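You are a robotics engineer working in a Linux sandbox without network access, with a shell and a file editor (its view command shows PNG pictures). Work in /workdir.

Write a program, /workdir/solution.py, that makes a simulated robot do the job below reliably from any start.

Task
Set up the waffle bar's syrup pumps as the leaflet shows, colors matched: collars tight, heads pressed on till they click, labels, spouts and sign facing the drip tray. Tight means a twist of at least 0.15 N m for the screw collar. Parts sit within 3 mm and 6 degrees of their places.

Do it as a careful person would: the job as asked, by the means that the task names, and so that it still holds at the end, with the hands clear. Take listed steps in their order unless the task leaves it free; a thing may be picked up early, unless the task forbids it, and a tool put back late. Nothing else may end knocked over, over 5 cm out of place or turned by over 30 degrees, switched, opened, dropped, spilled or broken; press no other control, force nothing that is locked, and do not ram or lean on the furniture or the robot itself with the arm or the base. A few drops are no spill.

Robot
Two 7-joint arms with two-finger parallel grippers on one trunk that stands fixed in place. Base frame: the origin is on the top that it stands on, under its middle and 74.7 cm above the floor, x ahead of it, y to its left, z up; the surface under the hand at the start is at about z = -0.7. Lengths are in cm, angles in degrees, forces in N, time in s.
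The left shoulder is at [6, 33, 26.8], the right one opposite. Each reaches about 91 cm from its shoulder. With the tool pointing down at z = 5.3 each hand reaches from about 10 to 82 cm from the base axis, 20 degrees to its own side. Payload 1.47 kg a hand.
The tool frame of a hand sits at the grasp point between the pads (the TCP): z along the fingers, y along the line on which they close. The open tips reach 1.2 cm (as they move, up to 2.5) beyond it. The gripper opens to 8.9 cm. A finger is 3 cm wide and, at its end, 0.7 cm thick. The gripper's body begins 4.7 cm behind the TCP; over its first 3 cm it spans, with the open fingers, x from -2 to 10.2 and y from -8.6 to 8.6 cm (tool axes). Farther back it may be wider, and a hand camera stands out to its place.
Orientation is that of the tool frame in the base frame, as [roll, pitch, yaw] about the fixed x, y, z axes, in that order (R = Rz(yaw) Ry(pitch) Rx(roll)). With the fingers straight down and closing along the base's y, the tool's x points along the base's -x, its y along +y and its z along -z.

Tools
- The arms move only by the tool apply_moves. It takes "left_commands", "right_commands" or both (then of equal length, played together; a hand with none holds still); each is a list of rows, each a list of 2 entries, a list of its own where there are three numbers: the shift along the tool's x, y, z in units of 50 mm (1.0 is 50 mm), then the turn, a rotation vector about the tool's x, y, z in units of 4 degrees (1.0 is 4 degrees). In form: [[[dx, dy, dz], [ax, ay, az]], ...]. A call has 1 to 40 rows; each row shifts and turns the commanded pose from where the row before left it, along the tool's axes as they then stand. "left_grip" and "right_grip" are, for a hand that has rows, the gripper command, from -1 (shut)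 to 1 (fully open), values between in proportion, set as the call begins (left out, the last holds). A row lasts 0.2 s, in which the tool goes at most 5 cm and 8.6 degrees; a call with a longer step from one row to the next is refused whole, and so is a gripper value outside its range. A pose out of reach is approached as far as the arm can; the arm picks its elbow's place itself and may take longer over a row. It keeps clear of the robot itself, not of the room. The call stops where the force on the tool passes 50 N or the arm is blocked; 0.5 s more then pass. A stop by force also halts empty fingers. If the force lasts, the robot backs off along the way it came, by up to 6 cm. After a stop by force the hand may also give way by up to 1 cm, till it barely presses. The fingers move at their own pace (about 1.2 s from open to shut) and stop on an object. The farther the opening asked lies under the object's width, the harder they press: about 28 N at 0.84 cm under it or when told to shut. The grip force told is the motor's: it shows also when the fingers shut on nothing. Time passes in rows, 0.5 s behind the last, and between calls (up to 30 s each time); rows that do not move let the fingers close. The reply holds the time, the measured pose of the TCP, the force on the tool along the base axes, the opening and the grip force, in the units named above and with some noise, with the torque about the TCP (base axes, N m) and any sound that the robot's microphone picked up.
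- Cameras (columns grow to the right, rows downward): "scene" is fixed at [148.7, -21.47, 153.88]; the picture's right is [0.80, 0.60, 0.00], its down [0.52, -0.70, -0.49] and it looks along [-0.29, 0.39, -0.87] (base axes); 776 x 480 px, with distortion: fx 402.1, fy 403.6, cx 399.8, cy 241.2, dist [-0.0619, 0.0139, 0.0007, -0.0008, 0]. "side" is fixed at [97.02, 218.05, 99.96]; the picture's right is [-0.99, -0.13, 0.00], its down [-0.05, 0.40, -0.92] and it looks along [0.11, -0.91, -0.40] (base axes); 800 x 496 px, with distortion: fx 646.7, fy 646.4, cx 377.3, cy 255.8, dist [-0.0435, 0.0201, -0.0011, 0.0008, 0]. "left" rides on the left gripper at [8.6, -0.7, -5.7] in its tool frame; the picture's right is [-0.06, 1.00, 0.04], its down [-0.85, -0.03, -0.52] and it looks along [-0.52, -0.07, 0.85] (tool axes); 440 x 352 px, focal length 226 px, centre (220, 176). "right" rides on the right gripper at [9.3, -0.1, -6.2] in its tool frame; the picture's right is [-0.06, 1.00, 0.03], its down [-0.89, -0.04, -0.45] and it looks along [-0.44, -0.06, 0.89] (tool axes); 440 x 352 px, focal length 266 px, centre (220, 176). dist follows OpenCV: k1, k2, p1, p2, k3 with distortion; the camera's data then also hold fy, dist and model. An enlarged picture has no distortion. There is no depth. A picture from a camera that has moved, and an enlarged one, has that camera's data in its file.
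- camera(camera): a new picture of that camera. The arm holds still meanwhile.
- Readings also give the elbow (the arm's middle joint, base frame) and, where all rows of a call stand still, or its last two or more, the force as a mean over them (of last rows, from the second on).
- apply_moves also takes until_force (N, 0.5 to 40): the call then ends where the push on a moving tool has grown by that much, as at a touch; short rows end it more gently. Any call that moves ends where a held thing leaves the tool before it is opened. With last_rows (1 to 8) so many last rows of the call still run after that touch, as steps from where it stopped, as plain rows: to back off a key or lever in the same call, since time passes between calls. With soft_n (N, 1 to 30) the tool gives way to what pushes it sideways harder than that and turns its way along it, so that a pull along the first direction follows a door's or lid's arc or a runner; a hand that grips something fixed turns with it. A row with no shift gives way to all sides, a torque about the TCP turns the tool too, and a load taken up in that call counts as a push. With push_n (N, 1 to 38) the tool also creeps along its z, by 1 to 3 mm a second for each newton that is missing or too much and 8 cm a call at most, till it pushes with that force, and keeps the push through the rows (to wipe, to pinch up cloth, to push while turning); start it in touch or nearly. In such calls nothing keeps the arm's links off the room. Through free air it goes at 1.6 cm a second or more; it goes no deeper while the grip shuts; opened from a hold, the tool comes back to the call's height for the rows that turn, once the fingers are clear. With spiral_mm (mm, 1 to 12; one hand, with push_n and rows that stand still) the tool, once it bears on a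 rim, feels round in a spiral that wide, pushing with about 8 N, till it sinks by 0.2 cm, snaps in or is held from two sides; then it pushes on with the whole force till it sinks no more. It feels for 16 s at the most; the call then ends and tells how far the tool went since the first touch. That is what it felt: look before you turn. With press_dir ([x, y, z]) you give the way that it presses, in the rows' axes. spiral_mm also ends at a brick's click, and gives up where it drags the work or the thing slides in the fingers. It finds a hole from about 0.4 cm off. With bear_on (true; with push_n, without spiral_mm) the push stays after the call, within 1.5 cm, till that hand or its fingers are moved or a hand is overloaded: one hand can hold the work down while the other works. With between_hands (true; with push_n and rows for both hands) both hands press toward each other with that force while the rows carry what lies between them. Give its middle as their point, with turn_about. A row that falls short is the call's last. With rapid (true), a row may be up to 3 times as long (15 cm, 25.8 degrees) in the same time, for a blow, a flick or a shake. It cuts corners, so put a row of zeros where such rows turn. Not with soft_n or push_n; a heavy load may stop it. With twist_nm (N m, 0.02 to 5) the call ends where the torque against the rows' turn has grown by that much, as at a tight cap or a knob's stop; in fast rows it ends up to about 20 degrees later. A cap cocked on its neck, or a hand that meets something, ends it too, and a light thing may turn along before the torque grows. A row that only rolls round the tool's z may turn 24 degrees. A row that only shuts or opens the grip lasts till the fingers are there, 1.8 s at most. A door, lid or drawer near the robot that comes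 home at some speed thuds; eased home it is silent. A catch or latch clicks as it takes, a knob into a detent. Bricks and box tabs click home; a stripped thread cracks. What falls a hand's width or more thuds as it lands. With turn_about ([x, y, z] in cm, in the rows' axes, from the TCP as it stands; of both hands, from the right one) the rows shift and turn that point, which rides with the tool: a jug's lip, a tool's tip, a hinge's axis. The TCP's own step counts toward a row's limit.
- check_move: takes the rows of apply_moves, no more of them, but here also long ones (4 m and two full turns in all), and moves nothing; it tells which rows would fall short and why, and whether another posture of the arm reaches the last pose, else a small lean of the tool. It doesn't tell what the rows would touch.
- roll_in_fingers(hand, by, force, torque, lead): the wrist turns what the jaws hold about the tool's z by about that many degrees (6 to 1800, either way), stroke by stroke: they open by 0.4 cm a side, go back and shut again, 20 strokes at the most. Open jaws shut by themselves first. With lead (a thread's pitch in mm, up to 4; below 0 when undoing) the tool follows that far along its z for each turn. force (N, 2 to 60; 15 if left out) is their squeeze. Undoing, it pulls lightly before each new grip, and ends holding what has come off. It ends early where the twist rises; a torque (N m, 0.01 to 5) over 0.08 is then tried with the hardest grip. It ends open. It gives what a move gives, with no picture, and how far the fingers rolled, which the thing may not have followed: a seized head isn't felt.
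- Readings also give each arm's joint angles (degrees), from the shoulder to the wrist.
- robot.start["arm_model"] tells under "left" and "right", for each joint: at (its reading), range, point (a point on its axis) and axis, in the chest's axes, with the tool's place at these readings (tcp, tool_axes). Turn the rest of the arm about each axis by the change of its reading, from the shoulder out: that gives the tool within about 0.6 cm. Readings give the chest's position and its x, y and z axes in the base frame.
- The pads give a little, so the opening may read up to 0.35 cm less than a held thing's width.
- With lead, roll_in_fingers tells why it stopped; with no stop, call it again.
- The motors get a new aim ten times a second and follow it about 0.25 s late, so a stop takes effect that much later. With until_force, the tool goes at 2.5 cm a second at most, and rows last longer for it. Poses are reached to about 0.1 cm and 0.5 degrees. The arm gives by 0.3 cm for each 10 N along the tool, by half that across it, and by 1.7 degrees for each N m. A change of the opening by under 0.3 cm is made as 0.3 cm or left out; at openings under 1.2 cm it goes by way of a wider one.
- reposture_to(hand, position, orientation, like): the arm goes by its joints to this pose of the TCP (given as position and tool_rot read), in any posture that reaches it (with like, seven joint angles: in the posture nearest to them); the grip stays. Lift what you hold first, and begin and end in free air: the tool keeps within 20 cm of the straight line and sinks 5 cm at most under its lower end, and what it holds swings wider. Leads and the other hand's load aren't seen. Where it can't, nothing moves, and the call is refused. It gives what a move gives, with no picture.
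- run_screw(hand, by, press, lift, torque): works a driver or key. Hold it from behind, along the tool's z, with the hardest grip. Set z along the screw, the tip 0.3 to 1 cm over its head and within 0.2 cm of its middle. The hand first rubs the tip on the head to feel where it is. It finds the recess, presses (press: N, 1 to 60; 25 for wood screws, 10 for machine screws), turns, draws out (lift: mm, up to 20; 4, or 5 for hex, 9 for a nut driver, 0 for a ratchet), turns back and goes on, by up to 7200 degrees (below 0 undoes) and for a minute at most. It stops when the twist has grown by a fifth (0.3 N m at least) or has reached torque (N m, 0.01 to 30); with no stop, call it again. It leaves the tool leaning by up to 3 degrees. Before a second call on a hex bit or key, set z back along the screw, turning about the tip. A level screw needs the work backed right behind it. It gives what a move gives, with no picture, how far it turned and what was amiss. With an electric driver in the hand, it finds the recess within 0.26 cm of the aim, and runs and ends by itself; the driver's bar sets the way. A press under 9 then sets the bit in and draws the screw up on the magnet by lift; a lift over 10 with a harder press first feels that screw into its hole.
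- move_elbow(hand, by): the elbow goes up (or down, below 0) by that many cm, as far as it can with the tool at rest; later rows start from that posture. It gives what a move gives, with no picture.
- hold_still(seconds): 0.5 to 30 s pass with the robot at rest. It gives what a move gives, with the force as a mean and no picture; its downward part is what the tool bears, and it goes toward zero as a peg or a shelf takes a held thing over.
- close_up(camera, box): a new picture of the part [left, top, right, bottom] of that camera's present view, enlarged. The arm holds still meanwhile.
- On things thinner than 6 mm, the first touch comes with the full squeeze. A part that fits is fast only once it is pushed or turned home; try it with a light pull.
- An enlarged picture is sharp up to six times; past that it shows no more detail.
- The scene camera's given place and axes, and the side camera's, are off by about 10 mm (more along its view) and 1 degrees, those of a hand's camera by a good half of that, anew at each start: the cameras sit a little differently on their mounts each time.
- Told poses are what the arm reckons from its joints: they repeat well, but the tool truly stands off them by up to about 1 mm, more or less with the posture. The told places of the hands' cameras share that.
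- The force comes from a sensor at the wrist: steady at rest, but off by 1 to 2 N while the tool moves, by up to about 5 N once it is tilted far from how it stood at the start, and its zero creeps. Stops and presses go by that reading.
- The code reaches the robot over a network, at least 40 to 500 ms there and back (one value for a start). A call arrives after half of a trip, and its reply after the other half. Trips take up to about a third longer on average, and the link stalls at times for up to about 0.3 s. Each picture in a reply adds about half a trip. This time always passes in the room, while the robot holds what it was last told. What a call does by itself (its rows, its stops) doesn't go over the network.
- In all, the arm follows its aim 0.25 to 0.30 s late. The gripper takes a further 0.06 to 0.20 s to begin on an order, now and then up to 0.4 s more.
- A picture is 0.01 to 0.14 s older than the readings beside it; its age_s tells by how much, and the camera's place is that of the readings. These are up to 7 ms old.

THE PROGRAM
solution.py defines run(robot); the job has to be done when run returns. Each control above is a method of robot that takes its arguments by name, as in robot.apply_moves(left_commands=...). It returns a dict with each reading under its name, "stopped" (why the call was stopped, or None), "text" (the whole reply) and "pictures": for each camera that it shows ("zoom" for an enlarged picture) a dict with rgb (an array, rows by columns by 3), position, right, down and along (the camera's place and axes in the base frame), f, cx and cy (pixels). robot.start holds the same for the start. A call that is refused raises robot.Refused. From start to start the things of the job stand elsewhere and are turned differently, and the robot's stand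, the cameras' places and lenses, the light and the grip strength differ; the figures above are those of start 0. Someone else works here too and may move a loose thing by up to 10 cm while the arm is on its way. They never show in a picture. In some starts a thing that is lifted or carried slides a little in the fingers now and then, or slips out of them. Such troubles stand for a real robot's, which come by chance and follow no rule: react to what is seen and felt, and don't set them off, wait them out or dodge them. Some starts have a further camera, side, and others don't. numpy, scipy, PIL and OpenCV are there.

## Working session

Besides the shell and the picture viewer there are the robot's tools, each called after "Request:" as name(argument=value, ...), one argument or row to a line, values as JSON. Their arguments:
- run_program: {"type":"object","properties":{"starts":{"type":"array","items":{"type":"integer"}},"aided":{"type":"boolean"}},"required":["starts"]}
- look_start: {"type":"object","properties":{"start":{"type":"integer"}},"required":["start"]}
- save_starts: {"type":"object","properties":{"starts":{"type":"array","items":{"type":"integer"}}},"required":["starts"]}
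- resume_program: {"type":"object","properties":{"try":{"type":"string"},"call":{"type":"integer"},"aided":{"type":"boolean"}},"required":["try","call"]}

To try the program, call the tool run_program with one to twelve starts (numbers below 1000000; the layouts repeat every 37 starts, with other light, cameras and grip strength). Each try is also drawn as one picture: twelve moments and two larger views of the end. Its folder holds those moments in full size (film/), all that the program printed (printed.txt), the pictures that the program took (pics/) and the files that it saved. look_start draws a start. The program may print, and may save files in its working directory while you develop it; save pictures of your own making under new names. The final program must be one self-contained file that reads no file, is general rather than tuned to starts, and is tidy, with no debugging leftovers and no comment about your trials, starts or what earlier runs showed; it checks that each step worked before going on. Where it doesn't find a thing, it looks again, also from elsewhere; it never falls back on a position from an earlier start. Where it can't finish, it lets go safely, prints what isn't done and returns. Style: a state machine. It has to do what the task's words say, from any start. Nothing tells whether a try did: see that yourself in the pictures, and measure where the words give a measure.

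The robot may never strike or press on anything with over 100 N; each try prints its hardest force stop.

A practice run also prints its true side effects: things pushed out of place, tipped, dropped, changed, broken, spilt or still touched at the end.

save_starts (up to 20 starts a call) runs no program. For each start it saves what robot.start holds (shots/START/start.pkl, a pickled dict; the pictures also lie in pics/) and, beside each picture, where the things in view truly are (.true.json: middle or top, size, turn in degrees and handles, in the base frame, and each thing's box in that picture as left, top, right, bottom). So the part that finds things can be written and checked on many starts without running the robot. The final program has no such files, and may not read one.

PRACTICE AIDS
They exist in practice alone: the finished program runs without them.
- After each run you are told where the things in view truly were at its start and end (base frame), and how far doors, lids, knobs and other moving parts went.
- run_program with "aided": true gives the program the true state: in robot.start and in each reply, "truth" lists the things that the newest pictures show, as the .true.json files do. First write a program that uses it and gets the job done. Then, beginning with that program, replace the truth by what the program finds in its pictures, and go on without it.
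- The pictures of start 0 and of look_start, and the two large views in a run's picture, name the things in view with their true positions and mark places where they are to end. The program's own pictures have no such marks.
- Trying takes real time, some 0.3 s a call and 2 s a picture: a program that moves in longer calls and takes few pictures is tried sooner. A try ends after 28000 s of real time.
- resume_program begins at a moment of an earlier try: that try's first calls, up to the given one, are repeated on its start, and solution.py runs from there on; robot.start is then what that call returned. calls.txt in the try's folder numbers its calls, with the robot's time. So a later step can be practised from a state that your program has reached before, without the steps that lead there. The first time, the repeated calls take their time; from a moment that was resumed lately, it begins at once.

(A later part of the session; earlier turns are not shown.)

```bash
cd /workdir && cat src/p4_sight.py src/p5_find.py
```

```text
# ------------------------------------------------------------------ pictures

class Thing:
    """Something on the table: its shape, where it is, and whether that is in doubt."""

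    def __init__(self, name, shape, pose, colour=None, doubtful=False):
        self.name, self.shape, self.pose, self.colour, self.doubtful = name, shape, pose, colour, doubtful

    @property
    def middle(self):
        return carry(self.pose, self.shape.middle)


class Lens:
    """How a hand camera truly sits against its told place, and its colour cast."""

    def __init__(self):
        self.reset()

    def reset(self):
        self.offset, self.cast = np.eye(4), np.zeros(3, np.float32)


def ramp(value, none, full):
    return np.clip((value - none) / (full - none), 0, 1)


def paint_match(paint, logs):
    """How well colours, as logarithms, go with a paint."""
    warm, yellow, light = logs[..., 0] - logs[..., 1], logs[..., 1] - logs[..., 2], logs.mean(-1) - 5.24
    blue = ramp(yellow, -0.1, -0.28) * ramp(warm, 0.3, 0.1)
    red = ramp(warm - yellow, 0.15, 0.4) * ramp(warm, 0.1, 0.3)
    grey = ramp(yellow, 0.24, 0.13) * ramp(warm, 0.18, 0.1) * (1 - blue)
    return {"red": red, "blue": blue, "steel": grey,
            "orange": ramp(warm + yellow, 0.55, 1.0) * ramp(warm, 0.15, 0.29) * (1 - red),
            "white": grey * ramp(light, -0.3, 0.0), "paper": grey * ramp(light, -0.5, -0.25),
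            "black": grey * ramp(light, -0.25, -0.55), "slate": ramp(warm, 0.16, 0.06),
            "oak": ramp(warm, 0.14, 0.24) * ramp(yellow, 0.25, 0.35),
            "brown": ramp(warm, 0.1, 0.2) * ramp(light, -0.1, -0.3) * ramp(yellow, 0.5, 0.35) * (1 - red)}[paint]


def sample(image, pixels):
    """An image's values at these places, given as rows of pixels."""
    flat = np.clip(pixels.reshape(-1, 2) - 0.5, -5, 5000).astype(np.float32)
    padded = np.resize(flat, (len(flat) // 1000 + 1, 1000, 2))
    values = cv2.remap(image, padded, None, cv2.INTER_LINEAR)
    return values.reshape(-1, *image.shape[2:])[:len(flat)].reshape(*pixels.shape[:-1], *image.shape[2:])


def in_sight(points, eye, things, margin):
    """Which points none of the things, grown by the margin, hides from the eye."""
    seen, rays = np.ones(len(points), bool), points - eye
    for thing in things:
        to_thing = thing.middle - eye
        share = np.clip(rays @ to_thing / np.sum(rays * rays, -1), 0, 1)
        close = seen & (np.linalg.norm(rays * share[:, None] - to_thing, axis=1) < thing.shape.radius + 1)
        if close.any():
            back = inverse(thing.pose)
            seen[close] = ~thing.shape.hides(carry(back, points[close]), carry(back, eye), margin)
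    return seen


class View:
    """A hand camera's picture and where it was taken from."""

    def __init__(self, picture, lens, mount, width):
        self.rgb, self.lens = np.ascontiguousarray(picture["rgb"]), lens
        self.told = frame(picture["position"], picture["right"], picture["along"])
        self.focus, self.centre = picture["f"], np.array([picture["cx"], picture["cy"]])
        self.fingers = Thing("fingers", hand(width, whole=False), self.told @ inverse(mount))
        self.logs = np.log(cv2.GaussianBlur(self.rgb.astype(np.float32), (0, 0), 0.9) + 25)
        tones = self.logs @ np.float32([[0.25, 1, 0], [0.25, -1, 0.8], [0.25, 0, -0.8]])
        self.slopes = [cv2.Sobel(tones, cv2.CV_32F, *order, scale=1 / 8) for order in ((1, 0), (0, 1))]

    @property
    def pose(self):
        return self.told @ self.lens.offset

    def project(self, points):
        """Pixels and depths of these points."""
        seen = carry(inverse(self.pose), points)
        return self.centre + self.focus * seen[..., :2] / np.maximum(seen[..., 2:], 0.1), seen[..., 2]

    def frames(self, points, border=3):
        pixels, depth = self.project(points)
        return (depth > 1) & (pixels > border).all(-1) & (pixels < np.array(self.rgb.shape[1::-1]) - border).all(-1)

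    def shows(self, points, things, margin=0.15):
        """Which points are in the picture and not behind the fingers or one of the things."""
        seen = self.frames(points)
        seen[seen] = in_sight(points[seen], self.pose[:3, 3], [self.fingers, *things], margin)
        return seen

    def colours(self, points):
        return sample(self.logs, self.project(points)[0]) - self.lens.cast

    def contrast(self, paint, size, things):
        """A picture of where a paint stands out in patches under so many cm wide, beside one of what the things leave free."""
        free = np.ones(self.logs.shape[:2], np.float32)
        for thing in [self.fingers, *things]:
            for corners in thing.shape.solids:
                pixels, depth = self.project(carry(thing.pose, corners))
                if (depth > 1).sum() > 2:
                    cv2.fillConvexPoly(free, cv2.convexHull(pixels[depth > 1].astype(np.int32)), 0)
        free = cv2.erode(free, np.ones((5, 5)))
        match = paint_match(paint, self.logs - self.lens.cast) * free
        span = int(size * self.focus / self.pose[2, 3]) + 1
        around = cv2.blur(match, (2 * span,) * 2) / (cv2.blur(free, (2 * span,) * 2) + 0.01)
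        broad = cv2.morphologyEx(match, cv2.MORPH_OPEN, np.ones((span | 1,) * 2))
        return np.dstack([(match - np.maximum(around, broad)) * free, free])

    def outline(self, shape, pose, things):
        """Which of a shape's edge points this view should show."""
        eye = carry(inverse(pose), self.pose[:3, 3])
        facing = np.einsum("nkd,nd->nk", shape.faces, eye - shape.points) > 0
        which = np.flatnonzero(np.where(shape.sharp, facing.any(1), facing[:, 0] != facing[:, 1]))
        points = carry(pose, shape.points[which])
        which = which[self.frames(points) if shape is self.fingers.shape else self.shows(points, things)]
        return which[~shape.hides(shape.points[which], eye, -0.01)]

    def edges(self, points, tangents, reach):
        """Looks across the projected edges for edges in the picture, as far as the reach in cm.

        Gives for each point the directions in which a shift moves it across by a cm, as seen at its depth,
        and the places and strengths of the edges found.
        """
        pixels, depth = self.project(points)
        along = unit(self.project(points + 0.01 * tangents)[0] - pixels)
        across, scale = along[:, ::-1] * [1, -1], depth / self.focus
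        count = int(np.clip(reach / scale.min(), 3, 40))
        steps = np.arange(-count - 1, count + 2)
        right, down = (sample(slope, pixels[:, None] + steps[:, None] * across[:, None]) for slope in self.slopes)
        steep, askew = (np.linalg.norm(right * way[:, :1, None] + down * way[:, 1:, None], axis=2) for way in (across, along))
        before, here, after = steep[:, :-2], steep[:, 1:-1], steep[:, 2:]
        peak = (here > before) & (here >= after)
        places = steps[1:-1] + peak * 0.5 * (before - after) / np.minimum(before - 2 * here + after, -1e-9)
        clear = np.maximum(here - 2 * askew[:, 1:-1], 0) ** 2
        ways = np.column_stack([across, -np.sum(across * (pixels - self.centre), 1) / self.focus]) @ self.pose[:3, :3].T
        return ways, places * scale[:, None], peak * clear / (clear + 0.02 ** 2), scale


def nudge(step):
    return shift(*step[:3]) @ turn(np.degrees(step[3:]))


def fit(shape, pose, views, things=(), reach=0.8, slack=(1, 1, 1, 15, 15, 15), axes=np.eye(4), lenses=()):
    """Moves a shape until its edges lie on edges of the views; gives its pose and the share of edges that do.

    The slack is how far it may be off along and about the axes. The lenses given are adjusted with it.
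    """
    doubt = np.concatenate([slack[:3], np.radians(slack[3:])] + [[1, 1, 1, 0.03, 0.03, 0.03]] * len(lenses))
    total, share = np.zeros(len(doubt)), 0.0
    for blur in np.geomspace(reach / 2, 0.03, 4):
        pivot = placed(axes, carry(pose, shape.middle))
        found = []
        for view in views:
            for seen, at in [(shape, pose)] + [(view.fingers.shape, view.fingers.pose)] * bool(lenses):
                which = view.outline(seen, at, things)
                if len(which) > 5:
                    points = carry(at, seen.points[which])
                    ways, *edges = view.edges(points, seen.tangents[which] @ at[:3, :3].T, 2.5 * blur)
                    moved, looked = (np.hstack([ways @ about[:3, :3], np.cross(points - about[:3, 3], ways) @ about[:3, :3]])
                                     for about in (pivot, view.pose))
                    found.append((np.hstack([moved * (seen is shape)] + [-looked * (lens is view.lens) for lens in lenses]), *edges))
        if not found:
            return pose, 0.0
        step = np.zeros(len(doubt))
        for sharpen in np.geomspace(1, 0.5, 6):
            normal, pull, hits = np.diag(doubt ** -2), -total * doubt ** -2, []
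            for J, places, strengths, scale in found:
                spread = np.maximum(blur * sharpen, 0.9 * scale)
                votes = strengths * np.exp(-0.5 * ((places - (J @ step)[:, None]) / spread[:, None]) ** 2)
                weights = 0.2 / (votes.sum(1) + 0.15) / (spread ** 2 + 0.05 ** 2)
                normal = normal + J.T @ (J * (weights * votes.sum(1))[:, None])
                pull = pull + J.T @ (weights * np.sum(votes * places, 1))
                hits.append(votes.max(1))
            step = np.linalg.solve(normal, pull)
        total += step
        pose, share = pivot @ nudge(step[:6]) @ inverse(pivot) @ pose, np.concatenate(hits).mean()
        for k, lens in enumerate(lenses, 1):
            lens.offset = lens.offset @ nudge(step[6 * k:6 * k + 6])
    return pose, share


class Imprint:
    """The edges that the hand's camera shows of a part when it is grasped, to tell later whether it has slid."""

    def __init__(self, shape, hold, view):
        tool = view.fingers.pose
        pose, _ = fit(shape, tool @ hold, [view], (), 0.4, (0.1, 0.1, 0.1, 1, 1, 1), tool)
        which = view.outline(shape, pose, [])
        points, tangents = shape.points[which], shape.tangents[which]
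        if len(which):
            ways, places, strengths, _ = view.edges(carry(pose, points), tangents @ pose[:3, :3].T, 0.2)
            votes = strengths * np.exp(-0.5 * (places / 0.08) ** 2)
            points = points + places[range(len(which)), votes.argmax(1), None] * ways / np.sum(ways ** 2, 1, keepdims=True) @ pose[:3, :3]
            points, tangents = points[votes.max(1) > 0.2], tangents[votes.max(1) > 0.2]
        self.shape, self.pose = shape.traced(points, tangents), inverse(tool) @ pose
        self.spins = (-14, -6, 6, 14) if shape is HEAD else ()

    def slide(self, view, tips):
        """How the part has moved in the tool's axes since it was last seen, if it has; it stays between the fingertips."""
        tool = view.fingers.pose
        was, pivot = tool @ self.pose, shift(z=tips - 0.6)

        def trial(guess, cost=0.0):
            pose, share = fit(self.shape, guess, [view], (), 0.7, (0.2, 0.03, 0.2, 0.5, 2, 2), tool)
            skin = carry(inverse(tool) @ pose, self.shape.skin)
            fallen = skin[np.abs(skin[:, 0]) < 1.4, 2].min(initial=9) > tips
            return cost + 0.06 * self.shape.stray(pose, was) + fallen - share, pose, share

        best = min((trial(tool @ shift(x, 0, z) @ pivot @ turn(tilt * Y) @ inverse(pivot) @ self.pose, 0.1 * abs(x))
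                    for x in (0, -0.5, 0.5) for z in (0, 0.4, 0.8) for tilt in (0, -9, 9)), key=lambda each: each[0])
        _, pose, share = min([best] + [trial(best[1] @ turn(spin * Z), 0.03) for spin in self.spins], key=lambda each: each[0])
        _, unmoved = fit(self.shape, was, [view], (), 0.2, (0.02, 0.02, 0.02, 0.2, 0.2, 0.2), tool)
        if share < 1.1 * unmoved + 0.05 or self.shape.stray(pose, was) < 0.1:
            return None
        self.pose = inverse(tool) @ pose
        return inverse(tool) @ pose @ inverse(was) @ tool


# ------------------------------------------------------------------ finding things

class Kind:
    """A sort of thing.

    It is told by its shape and by a paint, which it wears in patches under some breadth and between two heights.
    Par is what it scores when in plain sight. It may lie in any of the rests, give or take the wobble.
    """

    def __init__(self, shape, paint, breadth, heights, par, rests=((0, 0, 0),), wobble=4):
        self.shape, self.paint, self.breadth, self.par, self.wobble = shape, paint, breadth, par, wobble
        spots = shape.skin[(shape.skin[:, 2] > heights[0]) & (shape.skin[:, 2] < heights[1])]
        self.spots = CHANCE.permutation(spots)[:70]
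        self.rests = Rotation.from_rotvec(np.array(rests, float), degrees=True)


CHANCE = np.random.default_rng(0)
SURE, LIKELY, POSSIBLE = 0.8, 0.62, 0.3
KINDS = {"caddy": Kind(CADDY, "brown", 20, (1, 4), 0.22, wobble=0),
         "leaflet": Kind(LEAFLET, "paper", 60, (1, 20), 0.3, wobble=0),
         "tray": Kind(TRAY, "steel", 10, (1, 2), 0.4, [(0, 0, 0), (0, 0, 0), (18, 0, 0)], 1),
         "grate": Kind(GRATE, "steel", 10, (1, 2), 0.34, [(0, 0, 0), (0, 0, 0), (14, 0, 0)], 1),
         "sign": Kind(SIGN, "oak", 8, (0, 11), 0.27, [(0, 0, 0), (90, 0, 0)]),
         "crock": Kind(CROCK, None, 2.5, (6.55, 7.4), 0.22, [(0, 0, 0), (90, 0, 0)]),
         "barrel": Kind(BARREL, "white", 4, (0, 8.8), 0.26, [(80, 0, 0), (84, 0, 0), (0, 0, 0)], 10),
         "collar": Kind(COLLAR, "black", 5, (0, 2), 0.38, [(0, 0, 0), (180, 0, 0), (90, 0, 0)], 8),
         "head": Kind(HEAD, None, 4, (0.8, 3), 0.38, [(0, 0, 0), (15, 0, 0), (0, 180, 0), (0, 90, 0), (0, -90, 0)], 8)}


class Glow:
    """How well a paint stands out in space, over some views, apart from known things that wear it too."""

    def __init__(self, views, paint, size, alike):
        self.maps = [(view, view.contrast(paint, size, alike)) for view in views]

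    def __call__(self, groups):
        sums = sum(sample(image, view.project(groups)[0]) for view, image in self.maps).mean(-2)
        return np.maximum(sums[..., 0], 0) / (sums[..., 1] + 1.0)

    def where_seen(self, points, things):
        sums = sum(sample(image, view.project(points[view.shows(points, things, 0.0)])[0]).sum(0) for view, image in self.maps)
        return max(sums[0], 0) / (sums[1] + 0.5 * len(points))


def outside(things, points, margin=0.0):
    """Which points lie outside all of the things."""
    clear = np.ones(len(points), bool)
    for thing in things:
        close = clear & (np.linalg.norm(points - thing.middle, axis=1) < thing.shape.radius + margin)
        if close.any():
            clear[close] = thing.shape.distance(carry(inverse(thing.pose), points[close])) > margin
    return clear


def candidates(kind, glow, things, low, high):
    """Poses within a box, whose floor is the table, at which a kind of thing covers patches of a paint."""
    grain = max(0.6, kind.shape.radius / 10)
    grid = np.stack(np.meshgrid(*map(np.arange, low, high, (grain, grain, 1.5 * grain))), -1).reshape(-1, 3)
    heat = glow(grid[:, None]) ** 4
    warm = np.argsort(-heat)[:8000]
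    grid, heat = grid[warm], heat[warm] * outside(things, grid[warm], 0.5) + 1e-12
    hull = kind.shape.corners[ConvexHull(kind.shape.corners).vertices]

    def score(turns, places):
        over = (turns[:, 2] @ hull.T).min(1) + places[:, 2] - low[2]
        spots = np.einsum("nij,kj->nki", turns, kind.spots) + places[:, None]
        return glow(spots) * ramp(over, -2.5, -0.5) * ramp(over, 8, 1.5)

    count = 4000
    rests = CHANCE.integers(len(kind.rests), size=count)
    turns = (Rotation.from_euler("z", CHANCE.uniform(0, 360, (count, 1)), degrees=True) * kind.rests[rests]).as_matrix()
    places = grid[CHANCE.choice(len(grid), count, p=heat / heat.sum())]
    places = places - np.einsum("nij,nj->ni", turns, CHANCE.choice(kind.spots, count))
    middles = places + turns @ kind.shape.middle
    seeds = []
    for i in np.argsort(-score(turns, places))[:1000]:
        peers = [k for k in seeds if rests[k] == rests[i]]
        near = [k for k in peers if np.linalg.norm(middles[k] - middles[i]) < 1.5 + kind.shape.radius / 2]
        if len(peers) < 36 / len(kind.rests) and len(near) < 2 and all(np.trace(turns[k].T @ turns[i]) < 2.7 for k in near):
            seeds.append(i)
    turns, places, tries = turns[seeds], places[seeds], 30
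    centre = kind.spots.mean(0)
    for size in np.geomspace(1, 0.15, 7):
        steps = CHANCE.normal(0, size, (len(seeds), tries, 6)) * (np.arange(tries) > 0)[:, None]
        twist = steps[..., 3:].reshape(-1, 3) * [kind.wobble, kind.wobble, 18]
        tried = Rotation.from_rotvec(twist, degrees=True).as_matrix() @ np.repeat(turns, tries, 0)
        moved = np.repeat(places + turns @ centre, tries, 0) + 1.2 * grain * steps[..., :3].reshape(-1, 3) - tried @ centre
        scores = score(tried, moved).reshape(-1, tries)
        best = scores.argmax(1) + tries * np.arange(len(seeds))
        turns, places, scores = tried[best], moved[best], scores.max(1)
    return [frame(places[i], turns[i, :, 0], turns[i, :, 2]) for i in np.argsort(-scores) if scores[i] > 0.4 * scores.max()]


def over_floor(board, points):
    """How far points are from the board or, beside it, the table."""
    local = carry(inverse(board), points)
    return np.minimum(BOARD.distance(local), local[:, 2] + 0.8)


def tumbled(shape, pose):
    """A pose shifted and turned by chance."""
    middle = shift(*carry(pose, shape.middle))
    return middle @ shift(*CHANCE.normal((0, 0, 0.3), 0.6)) @ turn(CHANCE.normal(0, 50 / shape.radius, 3)) @ inverse(middle) @ pose


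def search(name, colour, views, things, board, areas=(), guesses=(), tumbles=0):
    """The likely poses of a thing, from guesses or in areas of the table, with their scores, the best first.

    While none is sure, the best ones are tumbled so many times, since a thing may lean on others in any way.
    """
    kind = KINDS[name]
    alike = [thing for thing in things if thing.name in ("leaflet", "links", "hand")
             or thing.name in KINDS and (KINDS[thing.name].paint, thing.colour) == (kind.paint, colour)]
    glow, level, tilt = Glow(views, colour or kind.paint, kind.breadth, alike), board[2, 3] - 0.8, 2 * kind.wobble + 0.01

    def settled(guess, reach=max(0.8, kind.shape.radius / 7)):
        pose, share = fit(kind.shape, guess, views, things, reach, (1, 1, 0.3, tilt, tilt, 15))
        skin = carry(pose, kind.shape.skin)
        lift = over_floor(board, skin).min()
        afloat = ramp(abs(lift), 0.2, 0.6) * (lift < 0 or outside(things, skin, 0.3).all())
        return share * np.sqrt(glow.where_seen(carry(pose, kind.spots), things)) * (1 - 0.25 * afloat) / kind.par, pose

    found = [settled(guess) for guess in guesses] + [settled(guess, 0.5) for guess in guesses[:1]]
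    for low, high in areas:
        for guess in candidates(kind, glow, things, (*low, level), (*high, level + 11)):
            lift = over_floor(board, carry(guess, kind.shape.corners)).min()
            found.append(settled(shift(z=-lift * (abs(lift) < 1.2)) @ guess))
    found.sort(key=lambda each: -each[0])
    for _ in range(tumbles):
        if found[0][0] < SURE:
            found += [settled(tumbled(kind.shape, pose)) for _, pose in found[:3] for _ in range(12)]
            found.sort(key=lambda each: -each[0])
    return found


def distinct(found):
    """Those of some scored poses that are not close to a better one."""
    return [(score, pose) for k, (score, pose) in enumerate(found) if all(gap(pose, better)[0] > 3 for _, better in found[:k])]


def wears(paint, pose, patch, views, things):
    """How much of a patch that faces a thing's -y has this paint; None where no view shows it."""
    points, values = carry(pose, patch), []
    for view in views:
        if angle(-pose[:3, 1], view.pose[:3, 3] - points.mean(0)) < 72:
            values += list(paint_match(paint, view.colours(points[view.shows(points, things)])))
    return np.mean(values) if len(values) > len(patch) / 3 else None


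MARKS = {"crock": (box(np.linspace(-1.9, 1.9, 6), [-2.7], np.linspace(3.1, 6.0, 6)), (0, 90, 180, 270)),
         "sign": (box(np.linspace(-2.2, 2.2, 7), [-0.42], np.linspace(6.0, 9.4, 7)), (0, 180))}


def marked_way(part, views, things):
    """A part's pose with its label or face where the views show it, and whether they leave no doubt of that."""
    patch, spins = MARKS[part.name]
    poses = [part.pose @ turn(spin * Z) for spin in spins]
    if part.name == "sign":
        poses = [pose for pose in poses + [pose @ shift(z=10) @ turn(180 * Y) for pose in poses] if pose[2, 2] > -0.95]
    shares = [wears(part.colour or "slate", pose, patch, views, things) for pose in poses]
    scores = np.array([0.17 if share is None else share for share in shares])
    second, first = np.argsort(scores)[-2:]
    return poses[first], scores[first] > scores[second] + 0.1
```

```bash
cd /workdir && cat src/p6_move.py src/p7_plan.py
```

```text
# ------------------------------------------------------------------ moving

OPEN, CRUISE = 8.9, 11.5
PICTURE = np.array([440, 352])
STILL = [[0, 0, 0], [0, 0, 0]]
RISES = (0, 4, 9, 15, 22)


class Obstacles:
    """The table, the board and the things to keep clear of."""

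    def __init__(self, board, things):
        self.board, self.things = board, things
        self.cloud = np.vstack([carry(thing.pose, thing.shape.skin) for thing in things])
        self.tree = cKDTree(self.cloud)

    def room(self, shape, pose, most=2.0):
        """How far a shape stays from the things."""
        corners = carry(pose, shape.corners)
        near = self.cloud[((self.cloud > corners.min(0) - most) & (self.cloud < corners.max(0) + most)).all(1)]
        return shape.distance(carry(inverse(pose), near)).min(initial=most)

    def headroom(self, shape, pose):
        """How far a shape stays from the board and the table."""
        return over_floor(self.board, carry(pose, shape.corners)).min()

    def link_room(self, spines):
        """How far arms stay from everything; each is given by a chain of points along its links."""
        beads = np.stack([spines[:, k] * (1 - share) + spines[:, k + 1] * share
                          for k in range(3) for share in (0.25, 0.5, 0.75, 1)][1:])
        apart = np.minimum(self.tree.query(beads, distance_upper_bound=15)[0], beads[..., 2] - self.board[2, 3])
        return apart.min(0) - LINK_RADIUS


def why_stopped(reply):
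    return reply.get("stopped") or next((key for key in reply if "out of reach" in key), None)


class Arm:
    """One arm with its gripper and camera; both arms share the readings."""

    def __init__(self, robot, side, readings):
        self.robot, self.side, self.readings = robot, side, readings
        self.chain = Chain(readings["arm_model"][side], readings["chest position"], readings["chest axes"])
        self.shoulder, self.aim = self.chain.points[0], self.pose
        self.outward = np.sign(self.shoulder[1])
        picture = readings["pictures"][side]
        self.mount = inverse(self.pose) @ frame(picture["position"], picture["right"], picture["along"])
        self.focus, self.lens = picture["f"], Lens()
        self.held, self.hold, self.imprint, self.held_width, self.heard = None, None, None, 0.0, ""

    def reading(self, name):
        return np.array(self.readings[f"{self.side}_{name}"])

    @property
    def pose(self):
        T = shift(*self.reading("position"))
        T[:3, :3] = Rotation.from_euler("xyz", self.reading("tool_rot"), degrees=True).as_matrix()
        return T

    @property
    def width(self):
        return float(self.reading("gripper_width"))

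    def body(self):
        """The links and the gripper, as things."""
        spine = self.chain.forward(self.reading("joint angles")[None])[1][0, SPINE]
        links = Shape([("vague", rod(a, b, LINK_RADIUS)) for a, b in zip(spine, spine[1:])], [spine], grain=2.5)
        return [Thing("links", links, np.eye(4)), Thing("hand", hand(self.width), self.pose)]

    def call(self, control, aim=None, **arguments):
        """Calls the robot, keeping its readings, its commanded pose and its sounds; what is held has to stay held."""
        reply = getattr(self.robot, control)(**arguments)
        self.readings.update(reply)
        self.aim = self.pose if aim is None or why_stopped(reply) else aim
        self.heard += str(reply.get("heard") or "")
        if self.held:
            self.held.pose = self.pose @ self.hold
            if "left the tool" in str(why_stopped(reply)) or self.width < max(self.held_width - 1.1, self.held_width * 0.4):
                self.held = None
                raise Trouble("the part slipped out of the fingers")
        return reply

    def rows(self, rows, aim=None, **options):
        return why_stopped(self.call("apply_moves", aim, **{f"{self.side}_commands": rows}, **options))

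    def line(self, goal, step=2.0, **options):
        """Moves straight to a pose in rows of about this step; gives why it was stopped, if it was."""
        length, swing = gap(self.aim, goal)
        poses = [blend(self.aim, goal, share) for share in np.linspace(0, 1, int(max(length / step, swing / 6)) + 2)]
        for first in range(0, len(poses) - 1, 40):
            leg = poses[first:first + 41]
            rows = [[list((inverse(a) @ b)[:3, 3] / 5), list(turn_between(a, b) / 4)] for a, b in zip(leg, leg[1:])]
            stopped = self.rows(rows, leg[-1], **options)
            if stopped:
                return stopped
        return None

    def swing(self, goal, joints):
        """Moves to a pose by the joints; gives why it was stopped, if it was."""
        return why_stopped(self.call("reposture_to", goal, hand=self.side, position=list(goal[:3, 3]), like=list(joints),
                                     orientation=list(Rotation.from_matrix(goal[:3, :3]).as_euler("xyz", degrees=True))))

    def grip(self, width):
        self.rows([STILL], self.aim, **{f"{self.side}_grip": float(np.clip(2 * width / OPEN - 1, -1, 1))})

    def bear_down(self, most):
        """Pushes down harder and harder, giving way sideways, until something clicks or the push is this hard."""
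        rest = self.reading("force")
        for _ in range(int(6 + most / 3)):
            force = self.reading("force") - rest
            if "snap" in self.heard or force[2] > most or self.line(shift(*0.025 * force[:2], -0.2) @ self.aim):
                break
        self.line(self.pose)

    def bodies(self, pose):
        return [(hand(self.width), pose)] + ([(self.held.shape, pose @ self.hold)] if self.held else [])

    def room(self, obstacles, pose):
        """How far the gripper and what it holds would stay from the things."""
        return min(obstacles.room(*body) for body in self.bodies(pose))

    def height(self, obstacles, pose):
        """How far the gripper and what it holds would stay over the board."""
        return min(carry(at, shape.corners)[:, 2].min() for shape, at in self.bodies(pose)) - obstacles.board[2, 3]

    def can_swing(self, obstacles, start, end):
        """Whether the joints can go straight from one posture to another, high over all that may lie about."""
        poses, points, _ = self.chain.forward(np.linspace(start, end, int(np.abs((end - start) * [3, 3, 2, 3, 2, 2, 1]).max() / 10) + 2))
        return (obstacles.link_room(points[:, SPINE]).min() > 0
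                and all(self.height(obstacles, pose) > CRUISE - 1.2 for pose in poses)
                and all(self.room(obstacles, pose) > 1.2 for pose in poses))

    def route(self, goal, obstacles, level):
        """The lowest way to a pose from some level up: the poses and postures to swing through between rising and sinking."""
        ends = [shift(z=max(CRUISE - self.height(obstacles, pose), 0) + rise) @ pose for pose in (self.aim, goal) for rise in RISES]
        bends = [shift(x, y * self.outward, 36) @ turn(spin * Z) @ DOWN for x, y in ((48, 30), (54, 5)) for spin in (180, 90, -90)]
        poses, count = ends + bends, len(RISES)
        joints, reached, _ = self.chain.solve(poses)
        joints[:count, 6] += 360 * np.round((self.reading("joint angles")[6] - joints[:count, 6]) / 360)
        if not reached[0]:
            joints[0], reached[0] = self.reading("joint angles"), True
        usable = [k for k, pose in enumerate(poses) if reached[k] and self.room(obstacles, pose) > 1.2]
        pairs = sorted(((a, b) for a in usable for b in usable if a < count <= b < 2 * count and a + b - count >= level),
                       key=lambda pair: pair[0] ** 2 + (pair[1] - count) ** 2)
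        free = functools.lru_cache(maxsize=None)(lambda a, b: self.can_swing(obstacles, joints[a], joints[b]))
        for way in pairs + [(a, bend, b) for a, b in pairs for bend in usable if bend >= 2 * count]:
            if all(map(free, way, way[1:])):
                return [(poses[k], joints[k]) for k in way]
        raise NoWay(f"the {self.side} arm has no free way")

    def travel(self, goal, obstacles):
        """Goes to a pose: straight up, over by the joints, and gently down."""
        for level in (0, 2, 3, 4, 6):
            (top, _), *swings = self.route(goal, obstacles, level)
            stopped = gap(top, self.aim)[0] > 0.3 and self.line(top)
            try:
                for pose, joints in swings:
                    stopped = stopped or self.swing(pose, joints)
            except self.robot.Refused:
                continue
            stopped = stopped or gap(goal, self.aim)[0] > 0.01 and self.line(goal, 0.5, until_force=10)
            if stopped:
                raise Trouble(f"the {self.side} arm did not get there: {stopped}")
            return
        raise NoWay(f"the {self.side} arm has no free way")

    def facing(self, eye):
        """The tool's pose that puts the camera at this pose."""
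        return eye @ inverse(self.mount)

    def shoot(self, points=None):
        """A view from the hand's camera, enlarged on these points."""
        low, high = np.zeros(2), PICTURE
        if points is not None:
            seen = carry(inverse(self.pose @ self.mount @ self.lens.offset), points)
            pixels = np.clip(PICTURE / 2 + self.focus * seen[:, :2] / np.maximum(seen[:, 2:], 1), 0, PICTURE)
            half = PICTURE / 2 * max(np.max(np.ptp(pixels, axis=0) / PICTURE), 0.25)
            middle = np.clip((pixels.min(0) + pixels.max(0)) / 2, half, PICTURE - half)
            low, high = middle - half, middle + half
        picture = self.call("close_up", self.aim, camera=self.side, box=[round(float(v), 2) for v in (*low, *high)])["pictures"]["zoom"]
        return View(picture, self.lens, self.mount, self.width)


# ------------------------------------------------------------------ planning

class Grasp:
    """A way to hold a part: the tool's pose in the part's frame, the width between the pads, and how poor a hold it is."""

    def __init__(self, pose, width, cost):
        self.pose, self.width, self.cost = pose, width, cost


def pinches(tips, width, tilt=0, cost=0.0, spins=(0, 180), about=np.eye(4)):
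    """Grasps that close along y with the fingertips at a point, come from above tilted toward x, and are spun about z."""
    tool = shift(*tips) @ turn(tilt * Y) @ DOWN @ shift(z=-reach_of_tips(width))
    return [Grasp(turn(spin * Z) @ about @ tool @ turn(flip * Z), width, cost) for spin in spins for flip in (0, 180)]


def tilted_pinches(middle, width, depths, tilts, spins, about=np.eye(4)):
    """Pinches round a point at several tilts and depths; the deep ones along the part's axis are the best."""
    return [grasp for tilt in tilts for k, depth in enumerate(depths)
            for grasp in pinches(middle - depth * turn(tilt * Y)[:3, 2], width, tilt,
                                 min(abs(tilt), 180 - abs(tilt)) / 15 + 0.7 * k, spins, about)]


def shaft_pinches(start, width, tilts, depths, cost):
    """Pinches on a shaft from some height up; those in which the camera would see it end on are poor."""
    return [Grasp(grasp.pose, width, cost + 0.8 * k + 1.5 * (grasp.pose[2, 0] > 0.5))
            for tilt in tilts for k, depth in enumerate(depths if tilt else [0])
            for grasp in pinches((-depth, 0, start + 1.35 * np.sin(np.radians(tilt))), width, tilt, spins=ALL_ROUND)]


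ALL_ROUND = range(0, 360, 15)
ACROSS = turn(90 * Z)
GRASPS = {
    "tray": [g for x in (0, 1, -1, 2, -2, 3.5, -3.5) for g in pinches((x, 2.56, 0.95), 0.29, cost=abs(x))],
    "grate": [g for x in (0, 1, -1, 2, -2, 3, -3, 4.5, -4.5) for g in pinches((x, 0, 0.7), 5.4, cost=abs(x) / 2, spins=[0])],
    "crock": tilted_pinches(5.4 * Z, 5.4, (1.0, 0.3), (0, 15, 30, 45, 60), (0, 90, 180, 270)),
    "barrel": shaft_pinches(7.25, 1.4, (0, 20, 35, 45, 55, 65, 75), (0.6, 0.35, 0.1), 0.0)
              + shaft_pinches(8.95, 0.73, (0, 50, 70), (0.7, 0.35), 3.0),
    "collar": tilted_pinches(0.8 * Z, 3.73, (0.45, 0.2), (0, 20, 45, 70), ALL_ROUND)
              + [g for x in (0.5, 0.9) for g in pinches((x, 0, 0.35), 3.73, cost=2 * x, spins=ALL_ROUND)],
    "head": tilted_pinches(1.95 * Z, 2.78, (1.0, 0.5), (0, 20, -20, 45, -45, 70), [0], ACROSS)
            + [g for side in (20, -20) for g in pinches(0.95 * Z, 2.78, cost=1.5, spins=[90 + side])]
            + [g for x in (0.7, -0.7) for g in pinches((x, 0, 0.95), 2.78, cost=2, spins=(70, 90, 110))],
    "sign": tilted_pinches(8.5 * Z, 0.8, (1.8, 0.8), (0, 20, 45), (0, 180))
            + tilted_pinches(7.5 * Z, 5.6, (-0.3, -0.8, -1.1), (45, 60), (0, 180), ACROSS),
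}
PASSES = {
    "tray": [g for x in (5, -5, 7, -7) for g in pinches((x, 0, 0.4), 5.4, cost=abs(x), spins=[0]) + pinches((x, 0, 1.2), 5.4, 180, abs(x), [0])],
    "grate": [g for x in (3, -3, 6, -6) for g in pinches((x, 0, 0.4), 5.4, cost=abs(x), spins=[0]) + pinches((x, 0, 1.1), 5.4, 180, abs(x), [0])],
    "crock": tilted_pinches(1.8 * Z, 5.4, (1.0, 0.3), (90, 120, 150, 180), (0, 90, 180, 270)),
    "barrel": tilted_pinches(4.6 * Z, 1.6, (0.5, 0.2), (90, 110, 135), ALL_ROUND)
              + [g for z, width in ((3.8, 1.6), (3.0, 1.6), (9.2, 1.4), (10.7, 0.73), (0.9, 0.6))
                 for g in tilted_pinches(z * Z, width, (0.45, 0.12), [82], ALL_ROUND)],
    "collar": tilted_pinches(0.8 * Z, 3.73, (0.4, 0.1), (90, 110, 135, 160, 180), ALL_ROUND),
    "head": tilted_pinches(0.6 * Z, 1.85, (0.5, 0.1), (160, 180), ALL_ROUND)
            + tilted_pinches(-0.2 * Z, 1.85, (0.6, 0.3), (90, 115, 140), ALL_ROUND),
}
MEETING = shift(48, 0, 40)


def strain(arm, poses, obstacles):
    """How awkward these tool poses are for an arm: endless where it can't take them."""
    joints, reached, spines = arm.chain.solve(poses)
    room = obstacles.link_room(spines)
    lean = angle(np.array(poses)[:, :3, 2], -Z)
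    cost = ((lean / 45) ** 2 + 3 * ramp(joints[:, 0] - arm.chain.shy, 0, -10)
            + 2 * ramp(np.abs(joints[:, 6]), 140, 170) + 2 * ramp(joints[:, 3], 55, 36)
            + 2 * ramp(joints[:, 3], 160, 175) + 3 * ramp(room, 4, 0) + 2 * ramp(np.abs(joints[:, 4]), 70, 140))
    return np.where(reached & (room > 0) & (np.abs(joints[:, 6]) < 168) & (np.abs(joints[:, 5]) > 12), cost, np.inf)


def strain_up_to(rise, arm, poses, obstacles):
    """The worst strain of these poses, of those so far over them, and of those drawn back from there."""
    raised = [shift(z=rise) @ pose for pose in poses]
    return strain(arm, poses + raised + [shift(z=-3) @ pose @ shift(z=-6) for pose in raised], obstacles).reshape(3, -1).max(0)


def squeeze(obstacles, pose, width, way):
    """How tight a fit it is all along the way to open round something of this width, and how wide to open."""
    best = (np.inf, width + 1)
    if obstacles.headroom(hand(width), pose) > 0.15:
        for play, cost in ((2.2, 0.0), (1.4, 0.4), (0.7, 1.5)):
            if cost < best[0] and obstacles.headroom(hand(width + play), pose) > 0.1:
                room = min([obstacles.room(hand(width), pose)] + [obstacles.room(hand(width + play), step @ pose) for step in way])
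                best = min(best, (cost + 3 * ramp(room, 0.6, 0.0) if room > 0 else np.inf, width + play))
    return best


def back_along(pose):
    return [shift(*-distance * pose[:3, 2]) for distance in (0, 1.5, 3.5)]


def plan_place(arm, hold, width, place, obstacles):
    """The cost, the part's spin and the opening of the best way to set a held part at its place."""
    fitting, best = place.fitting, NOTHING
    tools = [place.seat @ shift(z=fitting.drop) @ turn(spin * Z) @ inverse(hold) for spin in fitting.spins]
    if angle(tools[0][:3, 2], -Z) < 88:
        costs = strain_up_to(fitting.entry + 6, arm, tools, obstacles)
        for i in np.argsort(costs):
            if costs[i] < best[0]:
                tight, opening = squeeze(obstacles, tools[i], width, back_along(tools[i]))
                best = cheaper(best, (costs[i] + tight, fitting.spins[i], opening))
    return best


def plan_meeting(giver, taker, hold, width, place, obstacles):
    """The cost, the part's pose and the taker's grasp of a way to hand a part over so that it can be set at its place."""
    givers = Obstacles(np.eye(4), [Thing("hand", hand(width + play, whole), inverse(hold)) for play, whole in ((0, False), (1.2, True))])
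    takes = (take for take in sorted(GRASPS[place.name], key=lambda grasp: grasp.cost)
             if angle(take.pose[:3, 2], hold[2, :3]) > 80
             and all(givers.room(hand(take.width + play), take.pose) > 0.2 for play in (0, 1.4)))
    turns = [turn(yaw * Z) @ frame((0, 0, 0), X, taker.outward * Y) @ turn((spin + 7) * Z) for yaw in (-25, 0, 25) for spin in range(0, 360, 30)]
    for take in itertools.islice(takes, 4):
        rest = take.cost + plan_place(taker, inverse(take.pose), take.width, place, obstacles)[0]
        if rest < np.inf:
            poses = [MEETING @ each @ inverse(frame(take.pose[:3, 3], hold[1, :3] + 0.1 * hold[0, :3], hold[2, :3] - take.pose[:3, 2])) for each in turns]
            costs = (strain(giver, [pose @ inverse(hold) for pose in poses], obstacles)
                     + strain(taker, [pose @ take.pose for pose in poses], obstacles))
            if costs.min() < np.inf:
                return rest + costs.min() / 10, poses[costs.argmin()], take
    return NOTHING


def plan_pick(arm, part, grasps, obstacles, failed, then):
    """The cost, the grasp and the opening of the best way to pick up a part, unlike the tool poses that failed.

    then(arm, grasp) tells what the rest costs.
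    """
    grasps = [grasp for grasp in grasps if angle((part.pose @ grasp.pose)[:3, 2], -Z) < 66
              and obstacles.headroom(hand(grasp.width), part.pose @ grasp.pose) > 0.15]
    tools, picks, best = [part.pose @ grasp.pose for grasp in grasps], [], NOTHING
    if not grasps:
        return best
    costs = strain_up_to(CRUISE, arm, tools, obstacles)
    costs += [grasp.cost + abs(angle(tool[:3, 1], Z) - 90) / 15 for grasp, tool in zip(grasps, tools)]
    costs += [3 * sum(gap(tool, miss)[0] < 1 and abs(tool[:3, 1] @ miss[:3, 1]) > 0.9 for miss in failed) for tool in tools]
    for i in np.argsort(costs)[:np.isfinite(costs).sum()]:
        if len(picks) < 24:
            tight, opening = squeeze(obstacles, tools[i], grasps[i].width, back_along(tools[i]) + [shift(z=2), shift(z=5)])
            picks += [(costs[i] + tight, grasps[i], opening)] * bool(tight < np.inf)
    for cost, grasp, opening in sorted(picks, key=lambda pick: pick[0]):
        if cost < best[0]:
            best = cheaper(best, (cost + then(arm, grasp), grasp, opening))
    return best


def eye_at(target, bearing, height, distance):
    """A camera that looks at a target along a bearing, from so many degrees above it."""
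    return shift(*target) @ turn(bearing * Z) @ turn((height - 90) * Y) @ frame(distance * Z, Y, -Z)


def plan_looks(arm, points, distance, obstacles, screens, earlier, front):
    """Tool poses from which the camera sees these points past the screens, and from another side than in the earlier views."""
    target = (points.min(0) + points.max(0)) / 2
    eyes = [eye_at(target, bearing, height, distance + more)
            for bearing in range(0, 360, 20) for height in (42, 54, 66, 80) for more in (0, 3, 9)]
    tools = [arm.facing(eye) for eye in eyes]
    places = np.array(eyes)[:, :3, 3] - target
    costs = 0.5 * strain(arm, tools, obstacles) + np.linalg.norm(places, axis=1) / 7 + 1.5 * ramp(angle(places, Z), 45, 10)
    costs += [gap(arm.aim, tool)[1] / 150 for tool in tools]
    costs += sum(5 * ramp(angle(places, view.pose[:3, 3] - target), 65, 0) for view in earlier)
    if front is not None:
        costs += angle(places, front) / 12
    best = [(np.inf, None)] * 4
    for i in np.argsort(costs):
        if costs[i] < best[-1][0] and arm.height(obstacles, tools[i]) > CRUISE and arm.room(obstacles, tools[i]) > 1.9:
            hidden = 1 - in_sight(points, eyes[i][:3, 3], screens, 0.0).mean()
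            best = sorted(best + [(costs[i] + 6 * hidden, tools[i])], key=lambda way: way[0])[:-1]
    return [tool for _, tool in best if tool is not None]
```

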